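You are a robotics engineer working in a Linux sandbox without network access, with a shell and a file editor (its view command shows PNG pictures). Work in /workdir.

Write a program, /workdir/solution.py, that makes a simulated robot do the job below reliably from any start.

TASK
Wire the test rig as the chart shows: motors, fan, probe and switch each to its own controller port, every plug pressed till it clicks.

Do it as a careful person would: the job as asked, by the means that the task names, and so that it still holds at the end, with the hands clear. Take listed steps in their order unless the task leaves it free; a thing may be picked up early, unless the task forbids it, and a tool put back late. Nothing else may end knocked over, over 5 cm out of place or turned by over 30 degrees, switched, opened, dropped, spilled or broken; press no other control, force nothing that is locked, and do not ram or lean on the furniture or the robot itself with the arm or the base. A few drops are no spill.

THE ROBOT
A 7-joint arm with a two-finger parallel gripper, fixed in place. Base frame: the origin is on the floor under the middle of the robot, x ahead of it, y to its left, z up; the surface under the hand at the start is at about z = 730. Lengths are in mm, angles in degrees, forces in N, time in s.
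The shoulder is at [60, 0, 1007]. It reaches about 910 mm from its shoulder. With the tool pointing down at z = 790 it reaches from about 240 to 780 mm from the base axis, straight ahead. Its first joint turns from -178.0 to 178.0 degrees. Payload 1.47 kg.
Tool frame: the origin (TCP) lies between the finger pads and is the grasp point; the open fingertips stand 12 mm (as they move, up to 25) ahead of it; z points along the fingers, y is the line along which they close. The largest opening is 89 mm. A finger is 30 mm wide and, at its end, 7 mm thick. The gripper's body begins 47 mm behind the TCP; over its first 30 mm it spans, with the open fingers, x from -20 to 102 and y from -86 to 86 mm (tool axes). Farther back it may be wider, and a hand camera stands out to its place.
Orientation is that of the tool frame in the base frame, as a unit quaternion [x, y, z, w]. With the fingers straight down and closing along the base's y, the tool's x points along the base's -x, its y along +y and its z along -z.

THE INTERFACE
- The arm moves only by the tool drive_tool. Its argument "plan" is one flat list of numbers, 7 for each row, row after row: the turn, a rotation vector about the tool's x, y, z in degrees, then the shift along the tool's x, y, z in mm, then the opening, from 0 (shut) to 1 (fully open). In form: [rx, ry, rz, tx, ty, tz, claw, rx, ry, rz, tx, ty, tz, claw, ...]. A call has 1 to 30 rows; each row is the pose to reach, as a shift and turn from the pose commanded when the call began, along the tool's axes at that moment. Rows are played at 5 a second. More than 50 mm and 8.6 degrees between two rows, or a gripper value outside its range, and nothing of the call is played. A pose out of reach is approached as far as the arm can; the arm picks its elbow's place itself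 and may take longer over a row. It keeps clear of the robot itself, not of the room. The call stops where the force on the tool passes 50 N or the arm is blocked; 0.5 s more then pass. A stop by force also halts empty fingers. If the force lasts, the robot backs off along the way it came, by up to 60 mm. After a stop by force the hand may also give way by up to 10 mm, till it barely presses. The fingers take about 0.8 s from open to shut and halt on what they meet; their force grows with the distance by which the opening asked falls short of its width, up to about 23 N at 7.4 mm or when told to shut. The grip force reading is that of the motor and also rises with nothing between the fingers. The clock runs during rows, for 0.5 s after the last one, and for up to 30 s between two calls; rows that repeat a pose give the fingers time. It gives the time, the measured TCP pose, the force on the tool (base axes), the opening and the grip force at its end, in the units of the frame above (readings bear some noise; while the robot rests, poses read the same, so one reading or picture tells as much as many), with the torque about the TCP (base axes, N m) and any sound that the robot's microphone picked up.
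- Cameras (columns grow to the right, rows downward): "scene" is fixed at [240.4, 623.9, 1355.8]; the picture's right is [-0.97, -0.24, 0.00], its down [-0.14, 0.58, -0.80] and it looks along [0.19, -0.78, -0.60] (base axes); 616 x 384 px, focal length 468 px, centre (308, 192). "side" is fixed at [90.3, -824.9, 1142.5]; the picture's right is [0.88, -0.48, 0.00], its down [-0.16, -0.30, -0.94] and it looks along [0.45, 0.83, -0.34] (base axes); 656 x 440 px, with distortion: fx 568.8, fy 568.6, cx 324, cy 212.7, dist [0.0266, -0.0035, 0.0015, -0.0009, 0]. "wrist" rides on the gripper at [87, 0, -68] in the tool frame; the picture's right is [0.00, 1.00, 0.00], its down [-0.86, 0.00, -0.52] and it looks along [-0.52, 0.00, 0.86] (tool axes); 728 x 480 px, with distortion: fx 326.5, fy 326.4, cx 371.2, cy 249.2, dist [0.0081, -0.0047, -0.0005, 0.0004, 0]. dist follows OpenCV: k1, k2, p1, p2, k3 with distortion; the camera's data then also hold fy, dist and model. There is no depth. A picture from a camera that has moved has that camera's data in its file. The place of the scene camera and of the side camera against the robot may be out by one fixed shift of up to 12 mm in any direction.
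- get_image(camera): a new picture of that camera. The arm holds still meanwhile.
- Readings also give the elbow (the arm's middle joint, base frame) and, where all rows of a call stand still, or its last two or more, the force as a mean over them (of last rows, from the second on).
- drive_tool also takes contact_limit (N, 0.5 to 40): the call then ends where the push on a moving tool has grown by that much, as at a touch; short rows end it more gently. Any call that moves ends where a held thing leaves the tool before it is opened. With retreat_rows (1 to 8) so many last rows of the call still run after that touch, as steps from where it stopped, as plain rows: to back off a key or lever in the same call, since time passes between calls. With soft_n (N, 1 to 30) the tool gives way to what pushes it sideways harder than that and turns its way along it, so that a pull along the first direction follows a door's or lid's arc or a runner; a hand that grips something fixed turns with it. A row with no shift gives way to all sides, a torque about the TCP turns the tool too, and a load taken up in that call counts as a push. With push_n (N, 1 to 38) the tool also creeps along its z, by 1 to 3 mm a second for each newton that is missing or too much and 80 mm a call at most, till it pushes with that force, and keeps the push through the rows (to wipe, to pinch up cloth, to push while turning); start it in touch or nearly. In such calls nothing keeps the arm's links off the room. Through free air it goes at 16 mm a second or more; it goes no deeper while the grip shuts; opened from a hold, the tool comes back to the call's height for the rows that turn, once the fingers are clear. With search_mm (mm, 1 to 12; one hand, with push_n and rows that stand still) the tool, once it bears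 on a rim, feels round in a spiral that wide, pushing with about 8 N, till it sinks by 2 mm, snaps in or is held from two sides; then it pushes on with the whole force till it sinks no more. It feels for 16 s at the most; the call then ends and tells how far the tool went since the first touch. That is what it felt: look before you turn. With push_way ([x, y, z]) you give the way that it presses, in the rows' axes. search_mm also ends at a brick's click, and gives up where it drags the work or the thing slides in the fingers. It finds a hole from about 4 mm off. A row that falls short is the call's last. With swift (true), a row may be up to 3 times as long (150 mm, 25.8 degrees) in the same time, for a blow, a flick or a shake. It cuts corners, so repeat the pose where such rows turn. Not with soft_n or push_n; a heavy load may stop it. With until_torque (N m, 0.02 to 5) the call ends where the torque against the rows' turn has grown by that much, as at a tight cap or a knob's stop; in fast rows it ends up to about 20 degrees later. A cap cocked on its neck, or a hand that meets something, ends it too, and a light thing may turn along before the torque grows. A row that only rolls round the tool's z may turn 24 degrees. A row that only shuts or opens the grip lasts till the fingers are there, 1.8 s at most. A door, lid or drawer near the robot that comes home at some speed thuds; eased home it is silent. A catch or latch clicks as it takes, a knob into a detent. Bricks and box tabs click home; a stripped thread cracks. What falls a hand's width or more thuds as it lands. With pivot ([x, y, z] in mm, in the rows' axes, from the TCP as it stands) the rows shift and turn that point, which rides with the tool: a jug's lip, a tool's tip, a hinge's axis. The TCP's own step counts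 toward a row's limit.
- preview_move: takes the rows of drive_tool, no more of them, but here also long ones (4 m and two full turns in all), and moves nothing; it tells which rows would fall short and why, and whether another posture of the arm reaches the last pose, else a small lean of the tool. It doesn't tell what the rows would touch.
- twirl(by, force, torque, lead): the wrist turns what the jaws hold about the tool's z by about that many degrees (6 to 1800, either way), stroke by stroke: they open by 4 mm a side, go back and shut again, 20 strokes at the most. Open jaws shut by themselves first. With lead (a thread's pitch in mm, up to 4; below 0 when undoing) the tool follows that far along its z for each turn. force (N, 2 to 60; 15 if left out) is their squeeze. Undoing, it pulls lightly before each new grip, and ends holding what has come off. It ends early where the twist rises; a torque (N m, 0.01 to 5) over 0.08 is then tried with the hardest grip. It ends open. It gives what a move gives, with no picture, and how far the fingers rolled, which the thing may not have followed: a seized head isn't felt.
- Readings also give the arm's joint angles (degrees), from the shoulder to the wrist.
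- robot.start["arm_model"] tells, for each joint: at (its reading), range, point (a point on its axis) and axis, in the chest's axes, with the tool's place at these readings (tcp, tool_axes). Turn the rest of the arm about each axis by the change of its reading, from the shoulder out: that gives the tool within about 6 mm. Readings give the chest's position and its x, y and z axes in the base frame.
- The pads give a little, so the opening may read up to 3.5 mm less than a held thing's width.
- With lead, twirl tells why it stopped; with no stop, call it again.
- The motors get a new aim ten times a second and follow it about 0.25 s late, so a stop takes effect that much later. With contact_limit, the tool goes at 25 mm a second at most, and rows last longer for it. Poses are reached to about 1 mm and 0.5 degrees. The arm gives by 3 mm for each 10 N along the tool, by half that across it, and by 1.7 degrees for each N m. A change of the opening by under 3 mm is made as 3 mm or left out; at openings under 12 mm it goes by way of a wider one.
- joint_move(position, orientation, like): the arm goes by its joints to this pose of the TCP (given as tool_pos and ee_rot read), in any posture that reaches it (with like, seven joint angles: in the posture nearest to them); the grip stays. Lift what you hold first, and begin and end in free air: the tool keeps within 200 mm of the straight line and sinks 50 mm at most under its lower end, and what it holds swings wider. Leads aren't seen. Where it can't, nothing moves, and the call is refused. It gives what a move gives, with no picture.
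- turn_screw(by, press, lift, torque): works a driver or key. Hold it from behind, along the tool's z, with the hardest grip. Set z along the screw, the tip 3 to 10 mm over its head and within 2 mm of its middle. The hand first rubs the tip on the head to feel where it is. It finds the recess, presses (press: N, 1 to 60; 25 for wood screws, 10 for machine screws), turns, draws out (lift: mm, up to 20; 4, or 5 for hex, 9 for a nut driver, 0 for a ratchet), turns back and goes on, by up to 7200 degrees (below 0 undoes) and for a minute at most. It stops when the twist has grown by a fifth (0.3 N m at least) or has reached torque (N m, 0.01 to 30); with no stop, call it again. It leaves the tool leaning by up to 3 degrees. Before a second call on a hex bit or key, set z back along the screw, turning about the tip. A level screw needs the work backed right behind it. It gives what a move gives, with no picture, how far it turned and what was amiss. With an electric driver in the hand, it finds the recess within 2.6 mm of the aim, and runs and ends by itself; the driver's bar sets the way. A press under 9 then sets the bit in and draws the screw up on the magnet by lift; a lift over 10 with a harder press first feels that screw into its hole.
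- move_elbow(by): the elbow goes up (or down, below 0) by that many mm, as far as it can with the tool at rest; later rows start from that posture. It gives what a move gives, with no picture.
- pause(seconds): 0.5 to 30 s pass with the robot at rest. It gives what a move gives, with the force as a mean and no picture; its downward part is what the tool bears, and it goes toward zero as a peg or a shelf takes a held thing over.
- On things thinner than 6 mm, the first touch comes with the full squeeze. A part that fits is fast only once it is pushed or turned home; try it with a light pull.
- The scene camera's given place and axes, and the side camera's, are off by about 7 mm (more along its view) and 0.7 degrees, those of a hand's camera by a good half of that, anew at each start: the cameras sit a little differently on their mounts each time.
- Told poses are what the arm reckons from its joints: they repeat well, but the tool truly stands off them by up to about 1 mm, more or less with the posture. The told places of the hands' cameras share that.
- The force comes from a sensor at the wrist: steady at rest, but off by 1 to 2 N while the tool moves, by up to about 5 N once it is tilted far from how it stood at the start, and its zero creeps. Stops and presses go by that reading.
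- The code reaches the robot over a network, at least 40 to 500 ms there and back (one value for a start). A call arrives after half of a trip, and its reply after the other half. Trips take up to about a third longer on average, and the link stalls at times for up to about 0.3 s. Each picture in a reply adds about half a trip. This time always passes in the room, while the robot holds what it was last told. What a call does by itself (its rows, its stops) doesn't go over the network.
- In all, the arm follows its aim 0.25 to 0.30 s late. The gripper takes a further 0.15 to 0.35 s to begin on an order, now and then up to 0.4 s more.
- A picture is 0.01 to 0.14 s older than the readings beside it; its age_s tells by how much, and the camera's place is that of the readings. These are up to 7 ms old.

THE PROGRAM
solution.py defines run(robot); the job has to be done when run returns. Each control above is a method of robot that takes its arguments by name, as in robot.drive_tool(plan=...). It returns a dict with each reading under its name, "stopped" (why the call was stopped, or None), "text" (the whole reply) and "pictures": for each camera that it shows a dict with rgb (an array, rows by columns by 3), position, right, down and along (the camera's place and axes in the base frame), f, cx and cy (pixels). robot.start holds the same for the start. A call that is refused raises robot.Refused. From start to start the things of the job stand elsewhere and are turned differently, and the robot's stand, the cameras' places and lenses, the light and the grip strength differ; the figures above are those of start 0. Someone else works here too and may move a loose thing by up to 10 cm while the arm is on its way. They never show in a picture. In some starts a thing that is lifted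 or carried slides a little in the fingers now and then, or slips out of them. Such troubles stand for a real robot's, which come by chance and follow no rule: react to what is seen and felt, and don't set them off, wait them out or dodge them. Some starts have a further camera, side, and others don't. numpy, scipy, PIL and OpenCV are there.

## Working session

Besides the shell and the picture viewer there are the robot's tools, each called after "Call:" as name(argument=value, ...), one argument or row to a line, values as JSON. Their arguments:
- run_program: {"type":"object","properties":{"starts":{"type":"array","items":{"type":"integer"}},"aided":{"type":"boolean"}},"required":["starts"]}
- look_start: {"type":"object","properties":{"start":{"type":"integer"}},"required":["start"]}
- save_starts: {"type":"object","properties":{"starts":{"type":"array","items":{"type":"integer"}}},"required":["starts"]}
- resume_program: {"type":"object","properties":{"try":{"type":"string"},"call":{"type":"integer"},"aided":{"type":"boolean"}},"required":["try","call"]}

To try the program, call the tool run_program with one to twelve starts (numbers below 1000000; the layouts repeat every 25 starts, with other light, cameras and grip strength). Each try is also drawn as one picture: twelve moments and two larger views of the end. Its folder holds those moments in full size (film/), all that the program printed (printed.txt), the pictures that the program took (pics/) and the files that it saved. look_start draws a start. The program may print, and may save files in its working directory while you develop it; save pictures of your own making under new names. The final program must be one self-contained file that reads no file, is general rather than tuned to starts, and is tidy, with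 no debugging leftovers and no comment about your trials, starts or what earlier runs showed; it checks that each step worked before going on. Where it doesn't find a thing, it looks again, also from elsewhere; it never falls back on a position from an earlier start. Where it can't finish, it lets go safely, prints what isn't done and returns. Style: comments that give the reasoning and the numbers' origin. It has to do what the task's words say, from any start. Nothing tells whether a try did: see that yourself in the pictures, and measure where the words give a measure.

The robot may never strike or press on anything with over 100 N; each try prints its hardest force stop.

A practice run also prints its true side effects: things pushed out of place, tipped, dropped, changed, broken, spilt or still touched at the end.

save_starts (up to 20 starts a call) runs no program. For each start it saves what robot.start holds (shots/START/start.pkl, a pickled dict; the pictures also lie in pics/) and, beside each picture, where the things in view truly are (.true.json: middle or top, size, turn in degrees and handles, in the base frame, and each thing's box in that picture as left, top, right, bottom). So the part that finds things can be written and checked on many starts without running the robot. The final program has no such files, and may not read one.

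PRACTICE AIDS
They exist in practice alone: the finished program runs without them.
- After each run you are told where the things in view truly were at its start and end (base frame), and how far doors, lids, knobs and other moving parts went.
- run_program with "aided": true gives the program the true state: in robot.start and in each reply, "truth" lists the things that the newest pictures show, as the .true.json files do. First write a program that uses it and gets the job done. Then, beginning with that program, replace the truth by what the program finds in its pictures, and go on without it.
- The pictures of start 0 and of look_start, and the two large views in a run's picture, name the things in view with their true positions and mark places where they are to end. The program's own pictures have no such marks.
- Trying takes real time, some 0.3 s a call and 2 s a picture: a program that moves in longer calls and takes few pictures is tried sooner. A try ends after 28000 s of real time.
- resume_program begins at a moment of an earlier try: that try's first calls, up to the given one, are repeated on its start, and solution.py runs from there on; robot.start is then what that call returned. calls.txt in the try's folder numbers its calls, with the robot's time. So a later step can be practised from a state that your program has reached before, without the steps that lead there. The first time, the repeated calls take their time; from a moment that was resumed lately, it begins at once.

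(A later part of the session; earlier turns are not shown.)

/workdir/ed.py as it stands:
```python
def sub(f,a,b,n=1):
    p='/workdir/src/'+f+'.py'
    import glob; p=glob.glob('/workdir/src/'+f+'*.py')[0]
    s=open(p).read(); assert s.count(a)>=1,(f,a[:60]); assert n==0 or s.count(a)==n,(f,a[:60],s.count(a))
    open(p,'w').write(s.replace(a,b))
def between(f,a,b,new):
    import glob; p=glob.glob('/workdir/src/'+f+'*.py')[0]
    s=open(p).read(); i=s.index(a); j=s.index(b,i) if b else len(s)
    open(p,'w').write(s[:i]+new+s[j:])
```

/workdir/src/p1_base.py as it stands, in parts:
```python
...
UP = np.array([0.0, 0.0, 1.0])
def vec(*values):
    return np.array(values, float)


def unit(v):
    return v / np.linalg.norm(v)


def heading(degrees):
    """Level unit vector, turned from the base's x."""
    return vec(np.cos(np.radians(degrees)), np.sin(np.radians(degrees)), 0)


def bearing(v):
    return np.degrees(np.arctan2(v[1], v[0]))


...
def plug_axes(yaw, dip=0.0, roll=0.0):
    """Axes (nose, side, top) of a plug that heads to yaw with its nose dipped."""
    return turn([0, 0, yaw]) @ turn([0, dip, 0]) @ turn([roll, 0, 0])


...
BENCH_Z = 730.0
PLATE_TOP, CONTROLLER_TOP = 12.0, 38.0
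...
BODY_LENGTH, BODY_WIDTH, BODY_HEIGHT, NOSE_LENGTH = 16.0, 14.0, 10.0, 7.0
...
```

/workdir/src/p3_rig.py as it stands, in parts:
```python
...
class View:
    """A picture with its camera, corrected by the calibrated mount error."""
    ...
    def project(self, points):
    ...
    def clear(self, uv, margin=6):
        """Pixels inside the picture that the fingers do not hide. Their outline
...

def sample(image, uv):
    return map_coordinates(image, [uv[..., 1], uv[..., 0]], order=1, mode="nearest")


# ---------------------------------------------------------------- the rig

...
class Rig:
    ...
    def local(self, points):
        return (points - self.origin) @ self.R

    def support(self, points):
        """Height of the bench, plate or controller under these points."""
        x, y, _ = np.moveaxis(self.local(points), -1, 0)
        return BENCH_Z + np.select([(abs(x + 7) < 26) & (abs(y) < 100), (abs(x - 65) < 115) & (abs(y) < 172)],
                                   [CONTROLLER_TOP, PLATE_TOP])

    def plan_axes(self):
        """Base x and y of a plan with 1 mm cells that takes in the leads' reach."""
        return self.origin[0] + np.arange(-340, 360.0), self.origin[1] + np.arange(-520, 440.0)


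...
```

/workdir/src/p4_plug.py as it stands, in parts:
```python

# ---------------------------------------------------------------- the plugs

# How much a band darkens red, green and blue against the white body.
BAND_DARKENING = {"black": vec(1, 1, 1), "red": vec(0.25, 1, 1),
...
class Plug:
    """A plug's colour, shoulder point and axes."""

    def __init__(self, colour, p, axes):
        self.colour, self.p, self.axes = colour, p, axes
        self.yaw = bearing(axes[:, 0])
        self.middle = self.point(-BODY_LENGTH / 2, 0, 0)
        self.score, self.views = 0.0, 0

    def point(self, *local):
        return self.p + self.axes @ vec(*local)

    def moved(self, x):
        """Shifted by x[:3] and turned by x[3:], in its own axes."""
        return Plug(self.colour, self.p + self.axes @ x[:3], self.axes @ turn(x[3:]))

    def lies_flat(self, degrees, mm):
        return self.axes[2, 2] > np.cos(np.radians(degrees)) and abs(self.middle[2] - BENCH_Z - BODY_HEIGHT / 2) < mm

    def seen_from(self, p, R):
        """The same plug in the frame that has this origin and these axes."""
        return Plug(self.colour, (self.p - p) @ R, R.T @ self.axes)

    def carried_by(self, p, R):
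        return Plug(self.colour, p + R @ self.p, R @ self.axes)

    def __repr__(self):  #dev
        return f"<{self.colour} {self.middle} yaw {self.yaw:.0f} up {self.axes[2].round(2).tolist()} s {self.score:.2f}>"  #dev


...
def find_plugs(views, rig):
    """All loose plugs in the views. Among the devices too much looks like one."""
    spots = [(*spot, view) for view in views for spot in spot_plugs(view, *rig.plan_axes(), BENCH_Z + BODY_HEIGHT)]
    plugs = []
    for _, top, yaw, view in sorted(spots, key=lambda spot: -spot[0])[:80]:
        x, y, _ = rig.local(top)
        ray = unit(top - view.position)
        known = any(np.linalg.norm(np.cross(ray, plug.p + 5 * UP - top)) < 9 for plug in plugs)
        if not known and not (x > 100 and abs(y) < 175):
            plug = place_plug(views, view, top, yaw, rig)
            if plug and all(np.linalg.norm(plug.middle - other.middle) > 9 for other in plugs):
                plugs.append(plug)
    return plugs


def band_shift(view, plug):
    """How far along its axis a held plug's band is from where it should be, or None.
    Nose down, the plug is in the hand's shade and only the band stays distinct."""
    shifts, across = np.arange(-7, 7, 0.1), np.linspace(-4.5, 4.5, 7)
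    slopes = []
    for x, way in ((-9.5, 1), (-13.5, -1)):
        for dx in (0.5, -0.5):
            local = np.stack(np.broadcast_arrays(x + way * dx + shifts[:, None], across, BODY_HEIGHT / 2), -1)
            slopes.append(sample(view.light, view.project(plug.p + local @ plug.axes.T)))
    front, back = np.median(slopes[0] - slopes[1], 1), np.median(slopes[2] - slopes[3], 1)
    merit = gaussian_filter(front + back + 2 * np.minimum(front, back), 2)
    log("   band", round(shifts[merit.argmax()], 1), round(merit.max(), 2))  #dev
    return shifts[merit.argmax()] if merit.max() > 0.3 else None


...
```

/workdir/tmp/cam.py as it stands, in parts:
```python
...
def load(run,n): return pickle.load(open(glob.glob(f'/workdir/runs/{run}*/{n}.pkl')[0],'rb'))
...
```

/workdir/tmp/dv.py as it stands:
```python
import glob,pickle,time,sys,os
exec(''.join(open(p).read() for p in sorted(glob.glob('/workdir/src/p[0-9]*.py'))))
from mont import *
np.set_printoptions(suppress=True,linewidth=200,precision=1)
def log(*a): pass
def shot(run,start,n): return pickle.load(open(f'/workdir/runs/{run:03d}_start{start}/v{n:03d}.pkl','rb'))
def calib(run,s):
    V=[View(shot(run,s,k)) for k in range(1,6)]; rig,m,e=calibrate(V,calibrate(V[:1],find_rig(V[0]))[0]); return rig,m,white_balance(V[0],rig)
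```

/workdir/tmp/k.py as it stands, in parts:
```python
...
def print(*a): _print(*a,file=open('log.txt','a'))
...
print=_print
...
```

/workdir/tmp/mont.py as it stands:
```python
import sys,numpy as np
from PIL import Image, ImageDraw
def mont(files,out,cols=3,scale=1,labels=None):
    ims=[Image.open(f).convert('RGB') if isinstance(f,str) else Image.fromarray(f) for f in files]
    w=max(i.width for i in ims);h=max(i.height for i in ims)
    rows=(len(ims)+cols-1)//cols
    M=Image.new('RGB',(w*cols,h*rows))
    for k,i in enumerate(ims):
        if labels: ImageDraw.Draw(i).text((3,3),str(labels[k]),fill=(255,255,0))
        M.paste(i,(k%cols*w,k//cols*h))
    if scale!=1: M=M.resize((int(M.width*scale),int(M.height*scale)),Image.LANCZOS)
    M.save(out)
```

View /workdir/tmp/a.png

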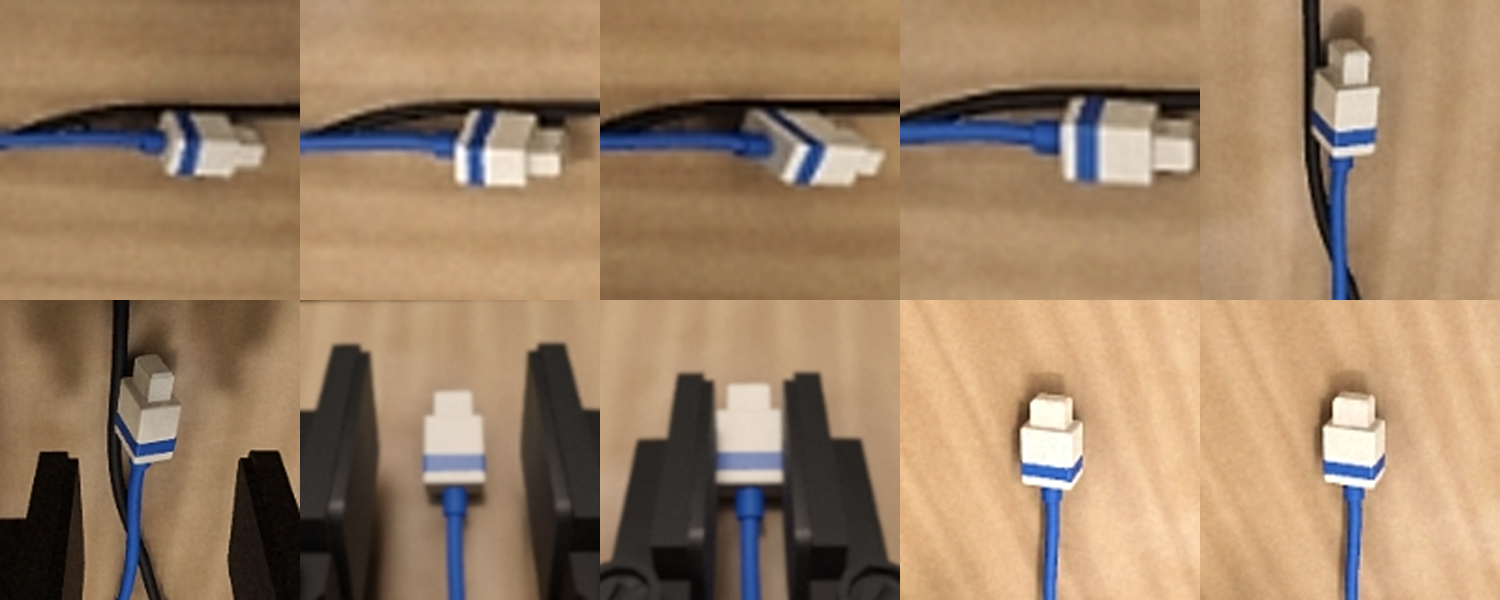

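```bash
cd /workdir && cp -r src src_v1 && cat > tmp/new4.py <<'E'


# ---------------------------------------------------------------- the plugs

# How much a band darkens red, green and blue against the white body.
BAND_DARKENING = {"black": vec(1, 1, 1), "red": vec(0.25, 1, 1),
                  "blue": vec(1, 0.7, 0.2), "yellow": vec(0.05, 0.2, 1)}
BAND_FROM, BAND_TO = -13.5, -9.5        # along the plug frame's x
HEAD, BAND, TAIL, CABLE = range(4)


class Plug:
    """A plug's colour, shoulder point and axes."""

    def __init__(self, colour, p, axes, score=0.0):
        self.colour, self.p, self.axes, self.score = colour, p, axes, score
        self.yaw = bearing(axes[:, 0])
        self.dip = -np.degrees(np.arcsin(axes[2, 0]))
        self.middle = self.point(-BODY_LENGTH / 2, 0, 0)
        # Past the diagonal of its section, shutting fingers roll it onto its narrow side.
        self.on_side = abs(axes[2, 1]) * BODY_WIDTH > abs(axes[2, 2]) * BODY_HEIGHT

    def point(self, *local):
        return self.p + self.axes @ vec(*local)

    def slid(self, along):
        return Plug(self.colour, self.point(along, 0, 0), self.axes)

    def seen_from(self, p, R):
        """The same plug in the frame that has this origin and these axes."""
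        return Plug(self.colour, (self.p - p) @ R, R.T @ self.axes)

    def carried_by(self, p, R):
        return Plug(self.colour, p + R @ self.p, R @ self.axes)

    def __repr__(self):  #dev
        roll = (np.degrees(np.arctan2(self.axes[2, 1], self.axes[2, 2])) + 90) % 180 - 90  #dev
        return f"<{self.colour} {self.middle} y{self.yaw:.0f} d{self.dip:.0f} r{roll:.0f} s{self.score:.2f}>"  #dev


def plug_surface():
    """Patches of a plug's surface: their middles, normals times area, and parts."""
    rows = []
    for cuts, width, height in (([-16, BAND_FROM, -11.5, BAND_TO, -6.5, -3.2, 0], BODY_WIDTH, BODY_HEIGHT),
                                ([0, 3.5, NOSE_LENGTH], 9.5, 6)):
        ys, zs = ((np.arange(n) + 0.5) * size / n - size / 2 for size in (width, height) for n in [round(size / 3)])
        dy, dz = width / len(ys), height / len(zs)
        for a, b in zip(cuts, cuts[1:]):
            x = (a + b) / 2
            part = HEAD if x > BAND_TO else BAND if x > BAND_FROM else TAIL
            for s in (-1, 1):
                rows += [(x, y, s * height / 2, 0, 0, s * (b - a) * dy, part) for y in ys]
                rows += [(x, s * width / 2, z, 0, s * (b - a) * dz, 0, part) for z in zs]
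        # The body's ends are mostly hidden by the nose and the cable, but for their corners.
        if cuts[0] < 0:
            rows += [(x, y, z, s * 20, 0, 0, part) for x, s, part in ((0, 1, HEAD), (-16, -1, TAIL))
                     for y in (-5, 5) for z in (-3, 3)]
    rows += [(NOSE_LENGTH, y, 0, 20, 0, 0, HEAD) for y in (-3, 0, 3)]
    rows += [(x, 0, 0, 0, 0, 0, CABLE) for x in (-19, -21, -23, -26, -29)]
    rows = np.array(rows, np.float32)
    return rows[:, :3], rows[:, 3:6], rows[:, 6].astype(int)


SURFACE, SURFACE_AREA, SURFACE_PART = plug_surface()
PARTS = np.eye(4, dtype=np.float32)[SURFACE_PART]
RING = np.array([heading(a) for a in range(0, 360, 18)])


def levels(view, heads):
    """Lightness of the white plug heads at these places, and of what is around them."""
    white = np.percentile(sample(view.light, view.project(heads[:, None] + 3 * RING[::2] + 3 * UP)), 75, axis=1)
    uv = view.project(heads[:, None] + 17 * RING)
    around = np.where(view.clear(uv, 0), sample(view.light, uv), white[:, None] - 0.5)
    return white[:, None], np.median(around, axis=1)[:, None]


def agreement(view, places, axes, white, ground):
    """For plugs in these poses, per part: the area that the view shows, and that
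    area weighted from -1 to 1 by how well it matches in lightness."""
    uv = view.project(places[:, None] + SURFACE @ axes.swapaxes(1, 2))
    toward = np.einsum("ni,nij->nj", view.position - places, axes)
    toward /= np.linalg.norm(toward, axis=1)[:, None]
    area = np.where(SURFACE_PART == CABLE, 8, np.maximum(toward @ SURFACE_AREA.T, 0))
    light, contrast = sample(view.light, uv), np.clip(white - ground, 0.35, 0.8)
    match = (light - white) / (0.35 * contrast) + 1.7
    match = np.where(SURFACE_PART == CABLE, (ground - light) / 0.25 - 0.4, np.where(SURFACE_PART == BAND, -match, match))
    return area @ PARTS, (area * np.clip(match, -1, 1)) @ PARTS


# The band is the surest mark; the thin white tail blurs into its neighbours.
PART_WEIGHT = vec(1, 2, 0.7, 1.5)


def shows(view, places):
    """Whether plugs at these places are in the picture and clear of the fingers."""
    return view.clear(view.project(places[:, None] + 9 * RING[::5]), 4).all(1)


def likeness(area, match):
    """0 to 1; low if the head, the band or the cable is amiss."""
    share = np.clip((match / (area + 1e-6) + 1) / 2, 0.01, 1)
    return np.sqrt(share[..., HEAD] ** 2 * share[..., BAND] * share[..., CABLE] ** 0.6 * (0.6 + 0.4 * share[..., TAIL]))


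def fit_plug(views, plug, spread, floor):
    """The pose near the plug's that agrees best with the views, by drawing poses ever
    closer round the best ones. spread: how far it may be off in x, y, z, yaw and dip;
    any roll is tried. floor: the height of what it lies on."""
    lit = [levels(view, plug.point(-3, 0, 0)[None]) for view in views]
    random = np.random.default_rng(0)
    start = vec(*plug.middle, plug.yaw, plug.dip, 0)
    x = start + np.c_[random.normal(0, 0.6, (240, 5)) * spread, random.uniform(-90, 90, 240)]
    for shrink in 0.5 * 0.7 ** np.arange(9):
        axes = Rotation.from_euler("ZYX", x[:, 3:], degrees=True).as_matrix()
        places = x[:, :3] + axes[:, :, 0] * BODY_LENGTH / 2
        area, match = np.array([agreement(view, places, axes, *lit) for view, lit in zip(views, lit)]).swapaxes(0, 1)
        gap = x[:, 2] - abs(axes[:, 2, 1:]) @ vec(BODY_WIDTH, BODY_HEIGHT) / 2 - floor
        merit = (match @ PART_WEIGHT).sum(0) - 4 * (((x - start)[:, :5] / spread) ** 2).sum(1) - 3 * np.minimum(abs(gap), 4)
        order = np.argsort(-merit)
        best = order[0]
        x = x[np.repeat(order[:12], 8)]
        x[1:] += random.normal(0, shrink, x[1:].shape) * vec(*np.minimum(spread, (3, 3, 3, 15, 15)), 35)
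    fitted = Plug(None, places[best], axes[best], likeness(area[:, best].sum(0), match[:, best].sum(0)))
    fitted.colour = band_colour(views, fitted)
    return fitted


def band_colour(views, plug):
    darkening = np.zeros(3)
    for view in views:
        area = np.maximum(SURFACE_AREA @ unit((view.position - plug.p) @ plug.axes), 0)
        rgb = sample(view.rgb, view.project(plug.p + SURFACE @ plug.axes.T))
        head, band = (np.average(rgb[SURFACE_PART == part], 0, area[SURFACE_PART == part] + 1e-6) for part in (HEAD, BAND))
        darkening += 1 - band / (head + 1)
    return max(BAND_DARKENING, key=lambda colour: darkening @ unit(BAND_DARKENING[colour]))


def spot_plugs(view, rig, xs, ys):
    """Light blobs of a plug's size on a plan with 1 mm cells, each as the plug that
    would match it best if it lay on what is under it."""
    plan, seen = view.plan(view.light, xs, ys, BENCH_Z + 7)
    blobs = cv2.GaussianBlur(plan, (0, 0), 3.5) - cv2.GaussianBlur(plan, (0, 0), 9)
    cells = np.argwhere(seen & (blobs > 0.06) & (blobs == cv2.dilate(blobs, np.ones((9, 9)))))
    ground = np.c_[xs[cells[:, 0]], ys[cells[:, 1]], np.full(len(cells), BENCH_Z + 7)]
    heads = ground.copy()
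    for height in (PLATE_TOP, CONTROLLER_TOP):
        higher = ground + (view.position - ground) * height / (view.position[2] - BENCH_Z - 7)
        heads = np.where((rig.support(higher) >= BENCH_Z + height)[:, None], higher, heads)
    trials = [(plug_axes(yaw), along) for yaw in range(0, 360, 15) for along in (0.5, 3, 5.5)]
    axes, offsets = np.array([a for a, _ in trials]), np.array([a[:, 0] * along - UP for a, along in trials])
    plugs = []
    for head in heads[shows(view, heads)]:
        scores = likeness(*agreement(view, head + offsets, axes, *levels(view, head[None])))
        plugs.append(Plug(None, head + offsets[scores.argmax()], axes[scores.argmax()], scores.max()))
    return sorted([plug for plug in plugs if plug.score > 0.5], key=lambda plug: -plug.score)


def place_plug(views, view, plug, rig):
    """The plug that one view shows, with its height from the others; None if they
    do not bear it out. If no other shows it, it is taken to lie on what is under it."""
    ray = plug.p - view.position
    places = plug.p + np.outer(BENCH_Z + np.arange(4.0, 70, 2) - plug.p[2], ray / ray[2])
    axes = np.repeat(plug.axes[None], len(places), 0)
    merit = -np.minimum(0.03 * abs(places[:, 2] - 6 - rig.support(places)), 0.3)
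    seen = [shows(other, places - 6 * plug.axes[:, 0]) for other in views]
    for other, ok in zip(views, seen):
        if ok.any():
            scores = likeness(*agreement(other, places, axes, *levels(other, places - 3 * plug.axes[:, 0])))
            merit += ok * np.maximum(scores - 0.4, -0.15)
    k = merit.argmax()
    showing = [other for other, ok in zip(views, seen) if ok[k]]
    if merit[k] < 0.2 or not showing:
        return None
    spread = vec(3, 3, 3, 15, 12) if len(showing) > 1 else vec(3, 3, 1, 15, 2)
    plug = fit_plug(showing, Plug(None, places[k], plug.axes), spread, rig.support(places[k]))
    plug.views = len(showing)  #dev
    return plug if plug.score > 0.5 else None


def find_plugs(views, rig):
    """All loose plugs in the views."""
    spots = [(plug, view) for view in views for plug in spot_plugs(view, rig, *rig.plan_axes())]
    plugs = []
    for spot, view in sorted(spots, key=lambda spot: -spot[0].score)[:80]:
        x, y, _ = rig.local(spot.p)
        ray = unit(spot.p - view.position)
        known = any(np.linalg.norm(np.cross(ray, plug.p - spot.p)) < 9 for plug in plugs)
        if not known and not (x > 100 and abs(y) < 175):
            plug = place_plug(views, view, spot, rig)
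            if plug and all(np.linalg.norm(plug.middle - other.middle) > 9 for other in plugs):
                plugs.append(plug)
    return plugs


E
python - <<'E'
from ed import *
s=open('src/p4_plug.py').read()
open('src/p4_plug.py','w').write(open('tmp/new4.py').read()+s[s.index('def band_shift'):])
between('p3','def sample(','\n\n# ------','''def sample(image, uv):
    flat = np.asarray(uv, np.float32).reshape(-1, uv.shape[-2] if uv.ndim > 2 else 1, 2)
    values = cv2.remap(image, flat, None, cv2.INTER_LINEAR, borderMode=cv2.BORDER_REPLICATE) if flat.size else flat[..., 0]
    return values.reshape(uv.shape[:-1] + image.shape[2:])
''')
E
cd tmp; cat > t3.py <<'E'
from dv import *
C=pickle.load(open('cal16.pkl','rb'))
for s,ns in ((2,range(30,35)),(8,range(7,12)),(4,range(40,45))):
    rig,m,g=C[s]
    V=[View(shot(16,s,n),m,g) for n in ns]
    t=time.time();sp=[spot_plugs(v,rig,*rig.plan_axes()) for v in V];print([len(x) for x in sp],time.time()-t)
    t=time.time();P=find_plugs(V,rig);print(time.time()-t)
    for p in P: print('  ',p,rig.local(p.middle),p.views)
E
python t3.py
```

```text
[230, 166, 224, 119, 94] 3.8085432052612305
7.046708106994629
   <black [443.  231.2 733.7] y104 d-2 r-3 s0.82> [-156.5  146.3    3.7] 4
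   <black [ 647.8 -173.7  733.9] y173 d-1 r-3 s0.92> [  48.7 -258.5    3.9] 2
   <black [ 654.1 -129.2  735.8] y174 d-0 r-17 s0.92> [  55.  -213.9    5.8] 2
   <black [674.8 292.  735.9] y167 d0 r8 s0.85> [ 75.2 207.3   5.9] 2
   <black [ 528.5 -184.   734.9] y-77 d-5 r7 s0.85> [ -70.6 -268.9    4.9] 2
   <yellow [539.8 348.9 735.1] y93 d-4 r3 s0.85> [-59.8 264.1   5.1] 3
   <yellow [421.8 -22.2 735.1] y-135 d-0 r5 s0.75> [-177.5 -107.1    5.1] 4
   <black [544.3  -4.  735. ] y179 d1 r-1 s0.62> [-55.  -88.8   5. ] 5
   <blue [653.  524.3 735.5] y-5 d-0 r-3 s0.78> [ 53.3 439.6   5.5] 1
   <blue [653.9 470.6 735.5] y-9 d-17 r3 s0.78> [ 54.2 385.9   5.5] 2
   <black [598.4 395.2 731.5] y88 d-36 r-31 s0.73> [ -1.2 310.4   1.5] 2
   <black [647.9 394.1 732.5] y87 d-35 r-43 s0.71> [ 48.3 309.4   2.5] 2
   <black [681.1 392.2 733.6] y85 d-30 r27 s0.70> [ 81.5 307.5   3.6] 2
   <black [396.7 436.2 736.1] y-147 d-10 r-9 s0.77> [-203.   351.2    6.1] 2
   <black [561.1 393.6 732.9] y92 d-33 r-30 s0.71> [-38.5 308.8   2.9] 3
   <black [460.3 395.9 731.4] y88 d-41 r45 s0.75> [-139.3  310.9    1.4] 3
   <black [544.6 396.  730.7] y92 d-38 r33 s0.75> [-55.1 311.1   0.7] 3
   <black [615.6 393.4 732.8] y83 d-35 r35 s0.70> [ 16.  308.6   2.8] 2
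   <black [449.  394.  733.1] y89 d-37 r-13 s0.72> [-150.6  309.1    3.1] 3
   <black [505.9 423.3 730.1] y-90 d12 r27 s0.75> [-93.8 338.5   0.1] 3
   <black [521.3 395.2 730.8] y86 d-33 r-30 s0.73> [-78.4 310.4   0.8] 3
   <black [704.8 393.4 732.3] y84 d-32 r-48 s0.71> [105.2 308.7   2.3] 2
   <black [490.5 394.4 731.5] y87 d-30 r45 s0.72> [-109.1  309.5    1.5] 3
   <black [382.7 393.9 732. ] y90 d-28 r52 s0.75> [-216.9  308.9    2. ] 2
   <black [608.7 428.9 728.5] y-91 d7 r-31 s0.75> [  9.1 344.1  -1.5] 2
   <black [731.1 395.2 730.4] y89 d-30 r23 s0.73> [131.5 310.5   0.4] 2
   <black [680.7 335.9 735.8] y170 d-3 r6 s0.81> [ 81.1 251.2   5.8] 2
   <blue [635.9  18.6 753.5] y32 d-19 r-31 s0.73> [ 36.6 -66.2  23.5] 3
   <black [746.6 393.1 733.1] y84 d-34 r-52 s0.71> [147.  308.4   3.1] 2
   <black [775.9 393.1 736.1] y92 d-1 r11 s0.77> [176.2 308.5   6.1] 1
   <black [787.  393.  736.1] y90 d-2 r10 s0.77> [187.4 308.4   6.1] 1
   <yellow [705.9 -30.1 750.3] y167 d-5 r27 s0.66> [ 106.7 -114.8   20.3] 3
   <black [631.9 428.  730.6] y-90 d11 r-31 s0.73> [ 32.3 343.2   0.6] 2
   <black [349.3 302.9 734.9] y-0 d9 r-5 s0.74> [-250.3  217.9    4.9] 2
   <red [706.4 193.6 749. ] y-178 d-8 r-2 s0.70> [106.9 108.9  19. ] 3
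   <black [796.6 393.  736.1] y92 d-1 r9 s0.77> [197.  308.4   6.1] 1
   <black [812.1 393.  736. ] y90 d-2 r8 s0.77> [212.4 308.4   6. ] 1
   <blue [611.4 -35.8 745.8] y-82 d-26 r21 s0.66> [  12.2 -120.6   15.8] 3
   <yellow [703.  -41.3 749.6] y178 d-0 r5 s0.69> [ 103.8 -126.    19.6] 3
   <black [843.9 393.2 735.8] y92 d-2 r7 s0.77> [244.3 308.7   5.8] 1
   <black [421.8 424.3 729.3] y-88 d15 r15 s0.74> [-177.9  339.3   -0.7] 3
   <black [871.8 393.3 735.4] y91 d-1 r3 s0.77> [272.2 308.8   5.4] 1
   <black [583.  422.8 729.6] y-85 d11 r-25 s0.74> [-16.7 338.   -0.4] 3
   <yellow [704.3  71.  747.8] y176 d-5 r9 s0.68> [105.  -13.7  17.8] 3
   <black [ 887.1 -167.4  736.1] y92 d-1 r-8 s0.78> [ 287.9 -251.9    6.1] 1
   <black [536.9 422.7 731. ] y-91 d13 r32 s0.73> [-62.7 337.8   1. ] 3
   <black [475.3 395.5 730.6] y82 d-36 r52 s0.73> [-124.4  310.6    0.6] 3
   <black [450.3 424.3 729.1] y-89 d15 r28 s0.75> [-149.4  339.3   -0.9] 3
   <black [573.2 393.8 732.6] y90 d-34 r30 s0.68> [-26.4 309.    2.6] 3
   <black [348.  340.3 733.3] y-2 d14 r-8 s0.75> [-251.6  255.3    3.3] 2
   <yellow [702.9 153.4 753.6] y-175 d3 r5 s0.69> [103.5  68.7  23.6] 3
   <black [347.9 169.  734.7] y-4 d17 r-9 s0.77> [-251.5   84.     4.7] 2
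   <black [ 350.  -101.9  738.4] y12 d18 r-59 s0.74> [-249.1 -187.     8.4] 2
   <black [489.3  44.5 729.6] y65 d-2 r44 s0.66> [-110.   -40.4   -0.4] 5
   <blue [392.2 469.3 738.3] y-166 d-27 r-70 s0.72> [-207.5  384.4    8.3] 3
   <black [413.8 394.6 732.3] y93 d-36 r-27 s0.76> [-185.9  309.7    2.3] 2
   <yellow [703.2  39.8 752.1] y178 d3 r-9 s0.70> [103.9 -44.9  22.1] 3
[228, 156, 190, 128, 110] 3.8275182247161865
8.018230199813843
   <black [ 523.5 -324.9  737.6] y-176 d-3 r19 s0.89> [  25.7 -261.1    7.6] 2
   <blue [ 411.4 -235.4  733.3] y-91 d-3 r-3 s0.72> [ -86.4 -171.7    3.3] 3
   <black [ 528.  -370.1  734.2] y-175 d-5 r-2 s0.88> [  30.3 -306.3    4.2] 2
   <black [540.4 133.3 735.8] y-179 d-7 r-18 s0.79> [ 42.4 197.1   5.8] 2
   <black [541.2 177.8 734.8] y180 d-2 r-17 s0.81> [ 43.2 241.6   4.8] 2
   <black [ 300.6 -214.   734.2] y-105 d2 r-2 s0.79> [-197.2 -150.3    4.2] 4
   <yellow [366.6  84.4 733.2] y84 d-7 r16 s0.63> [-131.3  148.1    3.2] 4
   <black [493.3 322.  729.3] y-175 d1 r-4 s0.65> [ -4.7 385.8  -0.7] 3
   <blue [493.7 379.  728.9] y179 d7 r-1 s0.82> [ -4.3 442.7  -1.1] 2
   <black [193.9 190.8 734.5] y36 d-6 r73 s0.64> [-304.1  254.4    4.5] 2
   <blue [551.5 318.2 735. ] y-4 d-15 r-1 s0.78> [ 53.5 382.    5. ] 2
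   <blue [550.9 375.7 735.8] y-2 d-0 r-5 s0.78> [ 52.9 439.5   5.8] 1
   <blue [527.7 279.9 729.2] y-88 d9 r-36 s0.73> [ 29.7 343.7  -0.8] 2
   <red [412.5   4.4 737.5] y43 d4 r11 s0.60> [-85.4  68.2   7.5] 5
   <red [ 345.9 -199.6  729. ] y-155 d-19 r-18 s0.74> [-152.  -135.8   -1. ] 4
   <black [295.9 283.6 736.7] y-146 d-9 r-8 s0.77> [-202.1  347.3    6.7] 2
   <black [415.  244.6 731.9] y87 d-33 r-22 s0.70> [-83.  308.3   1.9] 3
   <blue [413.6 188.9 734. ] y90 d-3 r-10 s0.69> [-84.4 252.6   4. ] 2
   <black [618.1 244.8 731.7] y91 d-35 r-53 s0.70> [120.2 308.6   1.7] 2
   <black [316.3 244.9 731.7] y86 d-30 r-20 s0.74> [-181.6  308.6    1.7] 2
   <yellow [ 323.3 -335.5  732.7] y-105 d-3 r5 s0.67> [-174.5 -271.8    2.7] 2
   <black [502.5 278.6 729.7] y-74 d2 r-27 s0.71> [  4.5 342.4  -0.3] 2
   <black [494.3 244.8 731.9] y88 d-34 r-36 s0.69> [ -3.7 308.6   1.9] 3
   <black [159.1  -4.8 738.3] y175 d-26 r-5 s0.76> [-338.9   58.9    8.3] 2
   <blue [418.4 -12.6 730. ] y-11 d0 r22 s0.61> [-79.5  51.2  -0. ] 5
   <black [631.4 244.7 731.2] y83 d-30 r-49 s0.71> [133.5 308.5   1.2] 2
   <black [ 511.5 -180.8  742.2] y-78 d-26 r-28 s0.67> [  13.7 -117.    12.2] 3
   <black [293.4 203.7 735.3] y94 d-5 r5 s0.74> [-204.5  267.4    5.3] 2
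   <black [390.2 244.4 731.4] y84 d-25 r-25 s0.69> [-107.8  308.2    1.4] 3
   <black [158.  168.2 738.1] y-177 d-34 r-60 s0.78> [-339.9  231.9    8.1] 3
   <black [444.7 244.3 732.8] y86 d-32 r36 s0.69> [-53.3 308.1   2.8] 3
   <red [368.9 -44.  728. ] y-31 d-12 r9 s0.68> [-129.    19.7   -2. ] 4
   <black [349.1 245.  731.7] y87 d-32 r-18 s0.70> [-148.9  308.7    1.7] 3
   <yellow [ 604.5 -180.9  747.8] y164 d-3 r-7 s0.66> [ 106.6 -117.1   17.8] 3
   <black [689.  244.7 736. ] y91 d-2 r9 s0.77> [191.1 308.5   6. ] 1
   <black [753.7 134.7 735.1] y4 d-18 r14 s0.70> [255.8 198.5   5.1] 2
   <black [350.7 274.6 729.4] y-87 d13 r22 s0.73> [-147.3  338.3   -0.6] 3
   <blue [492.6 355.9 729.1] y-173 d-2 r-74 s0.67> [ -5.4 419.7  -0.9] 2
   <black [159.7 -25.3 740. ] y-180 d-30 r-6 s0.77> [-338.2   38.4   10. ] 2
   <black [ 157.5 -110.6  737. ] y-179 d-31 r6 s0.77> [-340.4  -46.9    7. ] 2
   <black [379.8 275.9 727.5] y-88 d16 r27 s0.75> [-118.2  339.6   -2.5] 3
   <black [587.7  79.2 733.4] y-176 d3 r-5 s0.71> [ 89.8 143.    3.4] 3
   <black [159.5 181.6 739.4] y177 d-33 r-52 s0.77> [-338.5  245.3    9.4] 2
   <black [219.4 -80.5 735.9] y48 d-4 r64 s0.65> [-278.5  -16.8    5.9] 2
   <black [200.5 -53.2 735.1] y0 d22 r8 s0.67> [-297.3   10.5    5.1] 2
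   <black [246.9 -70.9 734.9] y1 d10 r2 s0.75> [-251.    -7.2    4.9] 2
   <black [159.2  84.8 738.6] y176 d-35 r-60 s0.77> [-338.8  148.5    8.6] 2
   <black [705.5 244.4 735.7] y87 d-1 r7 s0.77> [207.6 308.2   5.7] 1
   <yellow [356.6 -70.1 729.6] y-10 d-5 r-0 s0.69> [-141.3   -6.4   -0.4] 4
   <black [375.  246.  730.3] y84 d-30 r-21 s0.69> [-122.9  309.7    0.3] 3
   <blue [ 470.4 -182.6  745.7] y-107 d-20 r-20 s0.61> [ -27.4 -118.8   15.7] 5
   <black [757.3 244.4 736.4] y90 d-0 r8 s0.76> [259.3 308.2   6.4] 1
   <black [508.8 310.8 735.6] y-151 d2 r6 s0.70> [ 10.8 374.5   5.6] 2
   <black [735.6 244.2 736.6] y87 d-3 r-63 s0.76> [237.6 308.    6.6] 1
   <black [157.7 112.2 737.5] y-176 d-34 r-5 s0.77> [-340.3  175.9    7.5] 2
   <blue [ 460.3 -170.8  746.9] y-172 d-16 r5 s0.62> [ -37.5 -107.    16.9] 5
   <black [784.3 244.7 735.4] y89 d-1 r-2 s0.76> [286.3 308.5   5.4] 1
   <black [ 249.  -243.   738.6] y12 d17 r-57 s0.74> [-248.8 -179.3    8.6] 2
[261, 196, 215, 123, 129] 3.8642189502716064
7.836766481399536
   <black [382.8 221.5 734.3] y91 d-2 r-3 s0.81> [-165.3  186.5    4.3] 4
   <blue [506.3 -58.5 758.9] y148 d-17 r35 s0.65> [-42.  -93.6  28.9] 4
   <black [522.3 306.1 736.2] y-179 d-11 r-19 s0.86> [-25.8 271.    6.2] 2
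   <yellow [431.9 278.5 735. ] y86 d-5 r-7 s0.84> [-116.2  243.4    5. ] 2
   <black [385.2 -97.  733.1] y168 d-7 r7 s0.91> [-163.1 -132.     3.1] 4
   <black [ 510.8 -193.2  735.3] y-179 d-2 r-0 s0.88> [ -37.6 -228.3    5.3] 2
   <black [ 381.2 -202.   734.5] y-89 d-3 r3 s0.85> [-167.2 -237.     4.5] 2
   <yellow [ 399.6 -143.4  735.6] y-96 d-4 r4 s0.86> [-148.7 -178.4    5.6] 2
   <black [ 510.1 -237.3  735.1] y179 d-9 r1 s0.89> [ -38.3 -272.4    5.1] 3
   <black [390.2 -67.  732. ] y174 d-13 r9 s0.86> [-158.1 -102.     2. ] 5
   <black [494.2 -54.9 732.6] y-178 d12 r10 s0.67> [-54.1 -90.    2.6] 5
   <blue [600.7 474.8 735.9] y-2 d-1 r-9 s0.78> [ 52.7 439.6   5.9] 1
   <blue [ 424.8 -256.2  736.9] y-114 d-2 r-24 s0.88> [-123.7 -291.2    6.9] 3
   <black [395.6 345.7 730.3] y88 d-31 r-24 s0.77> [-152.5  310.7    0.3] 2
   <black [550.3 346.1 728.8] y84 d-29 r34 s0.73> [  2.2 311.   -1.2] 2
   <black [464.3 344.1 732.1] y90 d-29 r-38 s0.75> [-83.8 309.1   2.1] 2
   <black [493.6 -78.3 735.9] y-179 d8 r9 s0.70> [ -54.8 -113.4    5.9] 4
   <black [295.4 250.2 732.2] y-4 d15 r-4 s0.76> [-252.8  215.3    2.2] 4
   <black [596.5 344.4 731. ] y84 d-27 r-40 s0.72> [ 48.5 309.2   1. ] 2
   <black [626.8 346.  729.3] y95 d-29 r-52 s0.74> [ 78.8 310.8  -0.7] 2
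   <black [453.5 342.  735.5] y85 d-39 r-29 s0.71> [-94.6 306.9   5.5] 2
   <black [568.1 343.1 734. ] y88 d-32 r20 s0.70> [ 20.1 308.    4. ] 2
   <black [647.6 344.1 731.5] y91 d-28 r-52 s0.71> [ 99.6 308.9   1.5] 2
   <black [578.3 378.7 729.6] y-91 d6 r-28 s0.74> [ 30.2 343.5  -0.4] 2
   <black [659.9 346.  729.8] y94 d-33 r16 s0.74> [111.8 310.8  -0.2] 2
   <black [ 297.3 -182.5  736.5] y3 d10 r16 s0.77> [-251.1 -217.4    6.5] 2
   <black [ 297.7 -163.4  737. ] y3 d9 r20 s0.75> [-250.7 -198.4    7. ] 2
   <black [333.6 343.9 732.6] y88 d-29 r-18 s0.75> [-214.5  308.9    2.6] 2
   <black [346.1 385.5 734.1] y-154 d-14 r-6 s0.77> [-201.9  350.5    4.1] 2
   <black [411.9 344.3 732.2] y89 d-31 r-30 s0.76> [-136.1  309.3    2.2] 2
   <blue [576.  -67.3 747.9] y-64 d-30 r46 s0.62> [  27.7 -102.4   17.9] 3
   <black [677.8 344.4 736. ] y93 d-1 r9 s0.78> [129.7 309.2   6. ] 1
   <black [704.3 344.4 736. ] y93 d-1 r9 s0.78> [156.3 309.2   6. ] 1
   <black [296.5 190.  733.3] y-2 d8 r5 s0.74> [-251.7  155.     3.3] 4
   <blue [601.5 433.2 737.5] y-9 d-21 r71 s0.78> [ 53.4 398.1   7.5] 2
   <black [374.2 346.3 729.8] y87 d-34 r47 s0.77> [-173.9  311.3   -0.2] 2
   <black [720.2 344.5 735.9] y93 d-1 r8 s0.78> [172.2 309.2   5.9] 1
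   <black [295.8 208.4 733.4] y-6 d12 r-8 s0.74> [-252.3  173.4    3.4] 4
   <black [296.8  68.3 733.6] y-1 d9 r3 s0.66> [-251.5   33.4    3.6] 4
   <black [378.2  92.9 728.4] y-7 d8 r5 s0.68> [-170.    57.8   -1.6] 4
   <black [295.9 302.6 733.5] y-4 d9 r-15 s0.77> [-252.2  267.6    3.5] 2
   <black [739.2 344.4 735.8] y93 d-1 r7 s0.78> [191.1 309.2   5.8] 1
   <black [508.5 373.6 730.1] y-90 d6 r-29 s0.72> [-39.6 338.5   0.1] 3
   <black [759.8 344.5 735.9] y93 d-1 r6 s0.78> [211.7 309.2   5.9] 1
   <black [521.7 342.7 733.5] y87 d-29 r31 s0.60> [-26.3 307.6   3.5] 2
   <black [297.5 283.4 736.9] y-2 d12 r-14 s0.77> [-250.6  248.4    6.9] 2
   <black [787.  344.4 735.8] y93 d-0 r3 s0.78> [238.9 309.2   5.8] 1
   <black [797.  344.6 735.3] y93 d-1 r3 s0.78> [248.9 309.3   5.3] 1
   <blue [512.5 135.3 746.5] y158 d21 r-35 s0.67> [-35.7 100.2  16.5] 3
   <black [ 296.5 -233.7  735. ] y5 d11 r11 s0.77> [-251.9 -268.7    5. ] 2
   <black [296.6  18.  733.9] y2 d9 r-3 s0.74> [-251.7  -16.9    3.9] 4
   <black [437.  373.3 730.3] y-86 d7 r-35 s0.72> [-111.   338.2    0.3] 3
   <black [296.1 395.5 734.9] y-5 d12 r-5 s0.78> [-252.   360.5    4.9] 2
   <blue [601.3 414.6 736.3] y-8 d-19 r71 s0.78> [ 53.3 379.5   6.3] 2
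   <black [294.2 168.4 729.1] y-3 d8 r4 s0.73> [-254.   133.5   -0.9] 4
   <red [654.5 -81.4 745. ] y161 d2 r-0 s0.66> [ 106.2 -116.6   15. ] 3
   <blue [348.5 444.1 754.9] y-178 d-23 r-70 s0.78> [-199.5  409.1   24.9] 3
   <yellow [653.3  28.  748.5] y173 d2 r14 s0.67> [105.   -7.1  18.5] 3
   <blue [347.8 459.6 754.3] y-173 d-25 r-70 s0.78> [-200.2  424.6   24.3] 3
   <black [295.7 410.6 734.5] y-6 d12 r0 s0.78> [-252.3  375.6    4.5] 2
   <black [ 296.1 -336.2  735. ] y9 d11 r-0 s0.77> [-252.4 -371.2    5. ] 2
   <black [293.7 109.2 730.1] y-1 d16 r4 s0.76> [-254.5   74.2    0.1] 3
```

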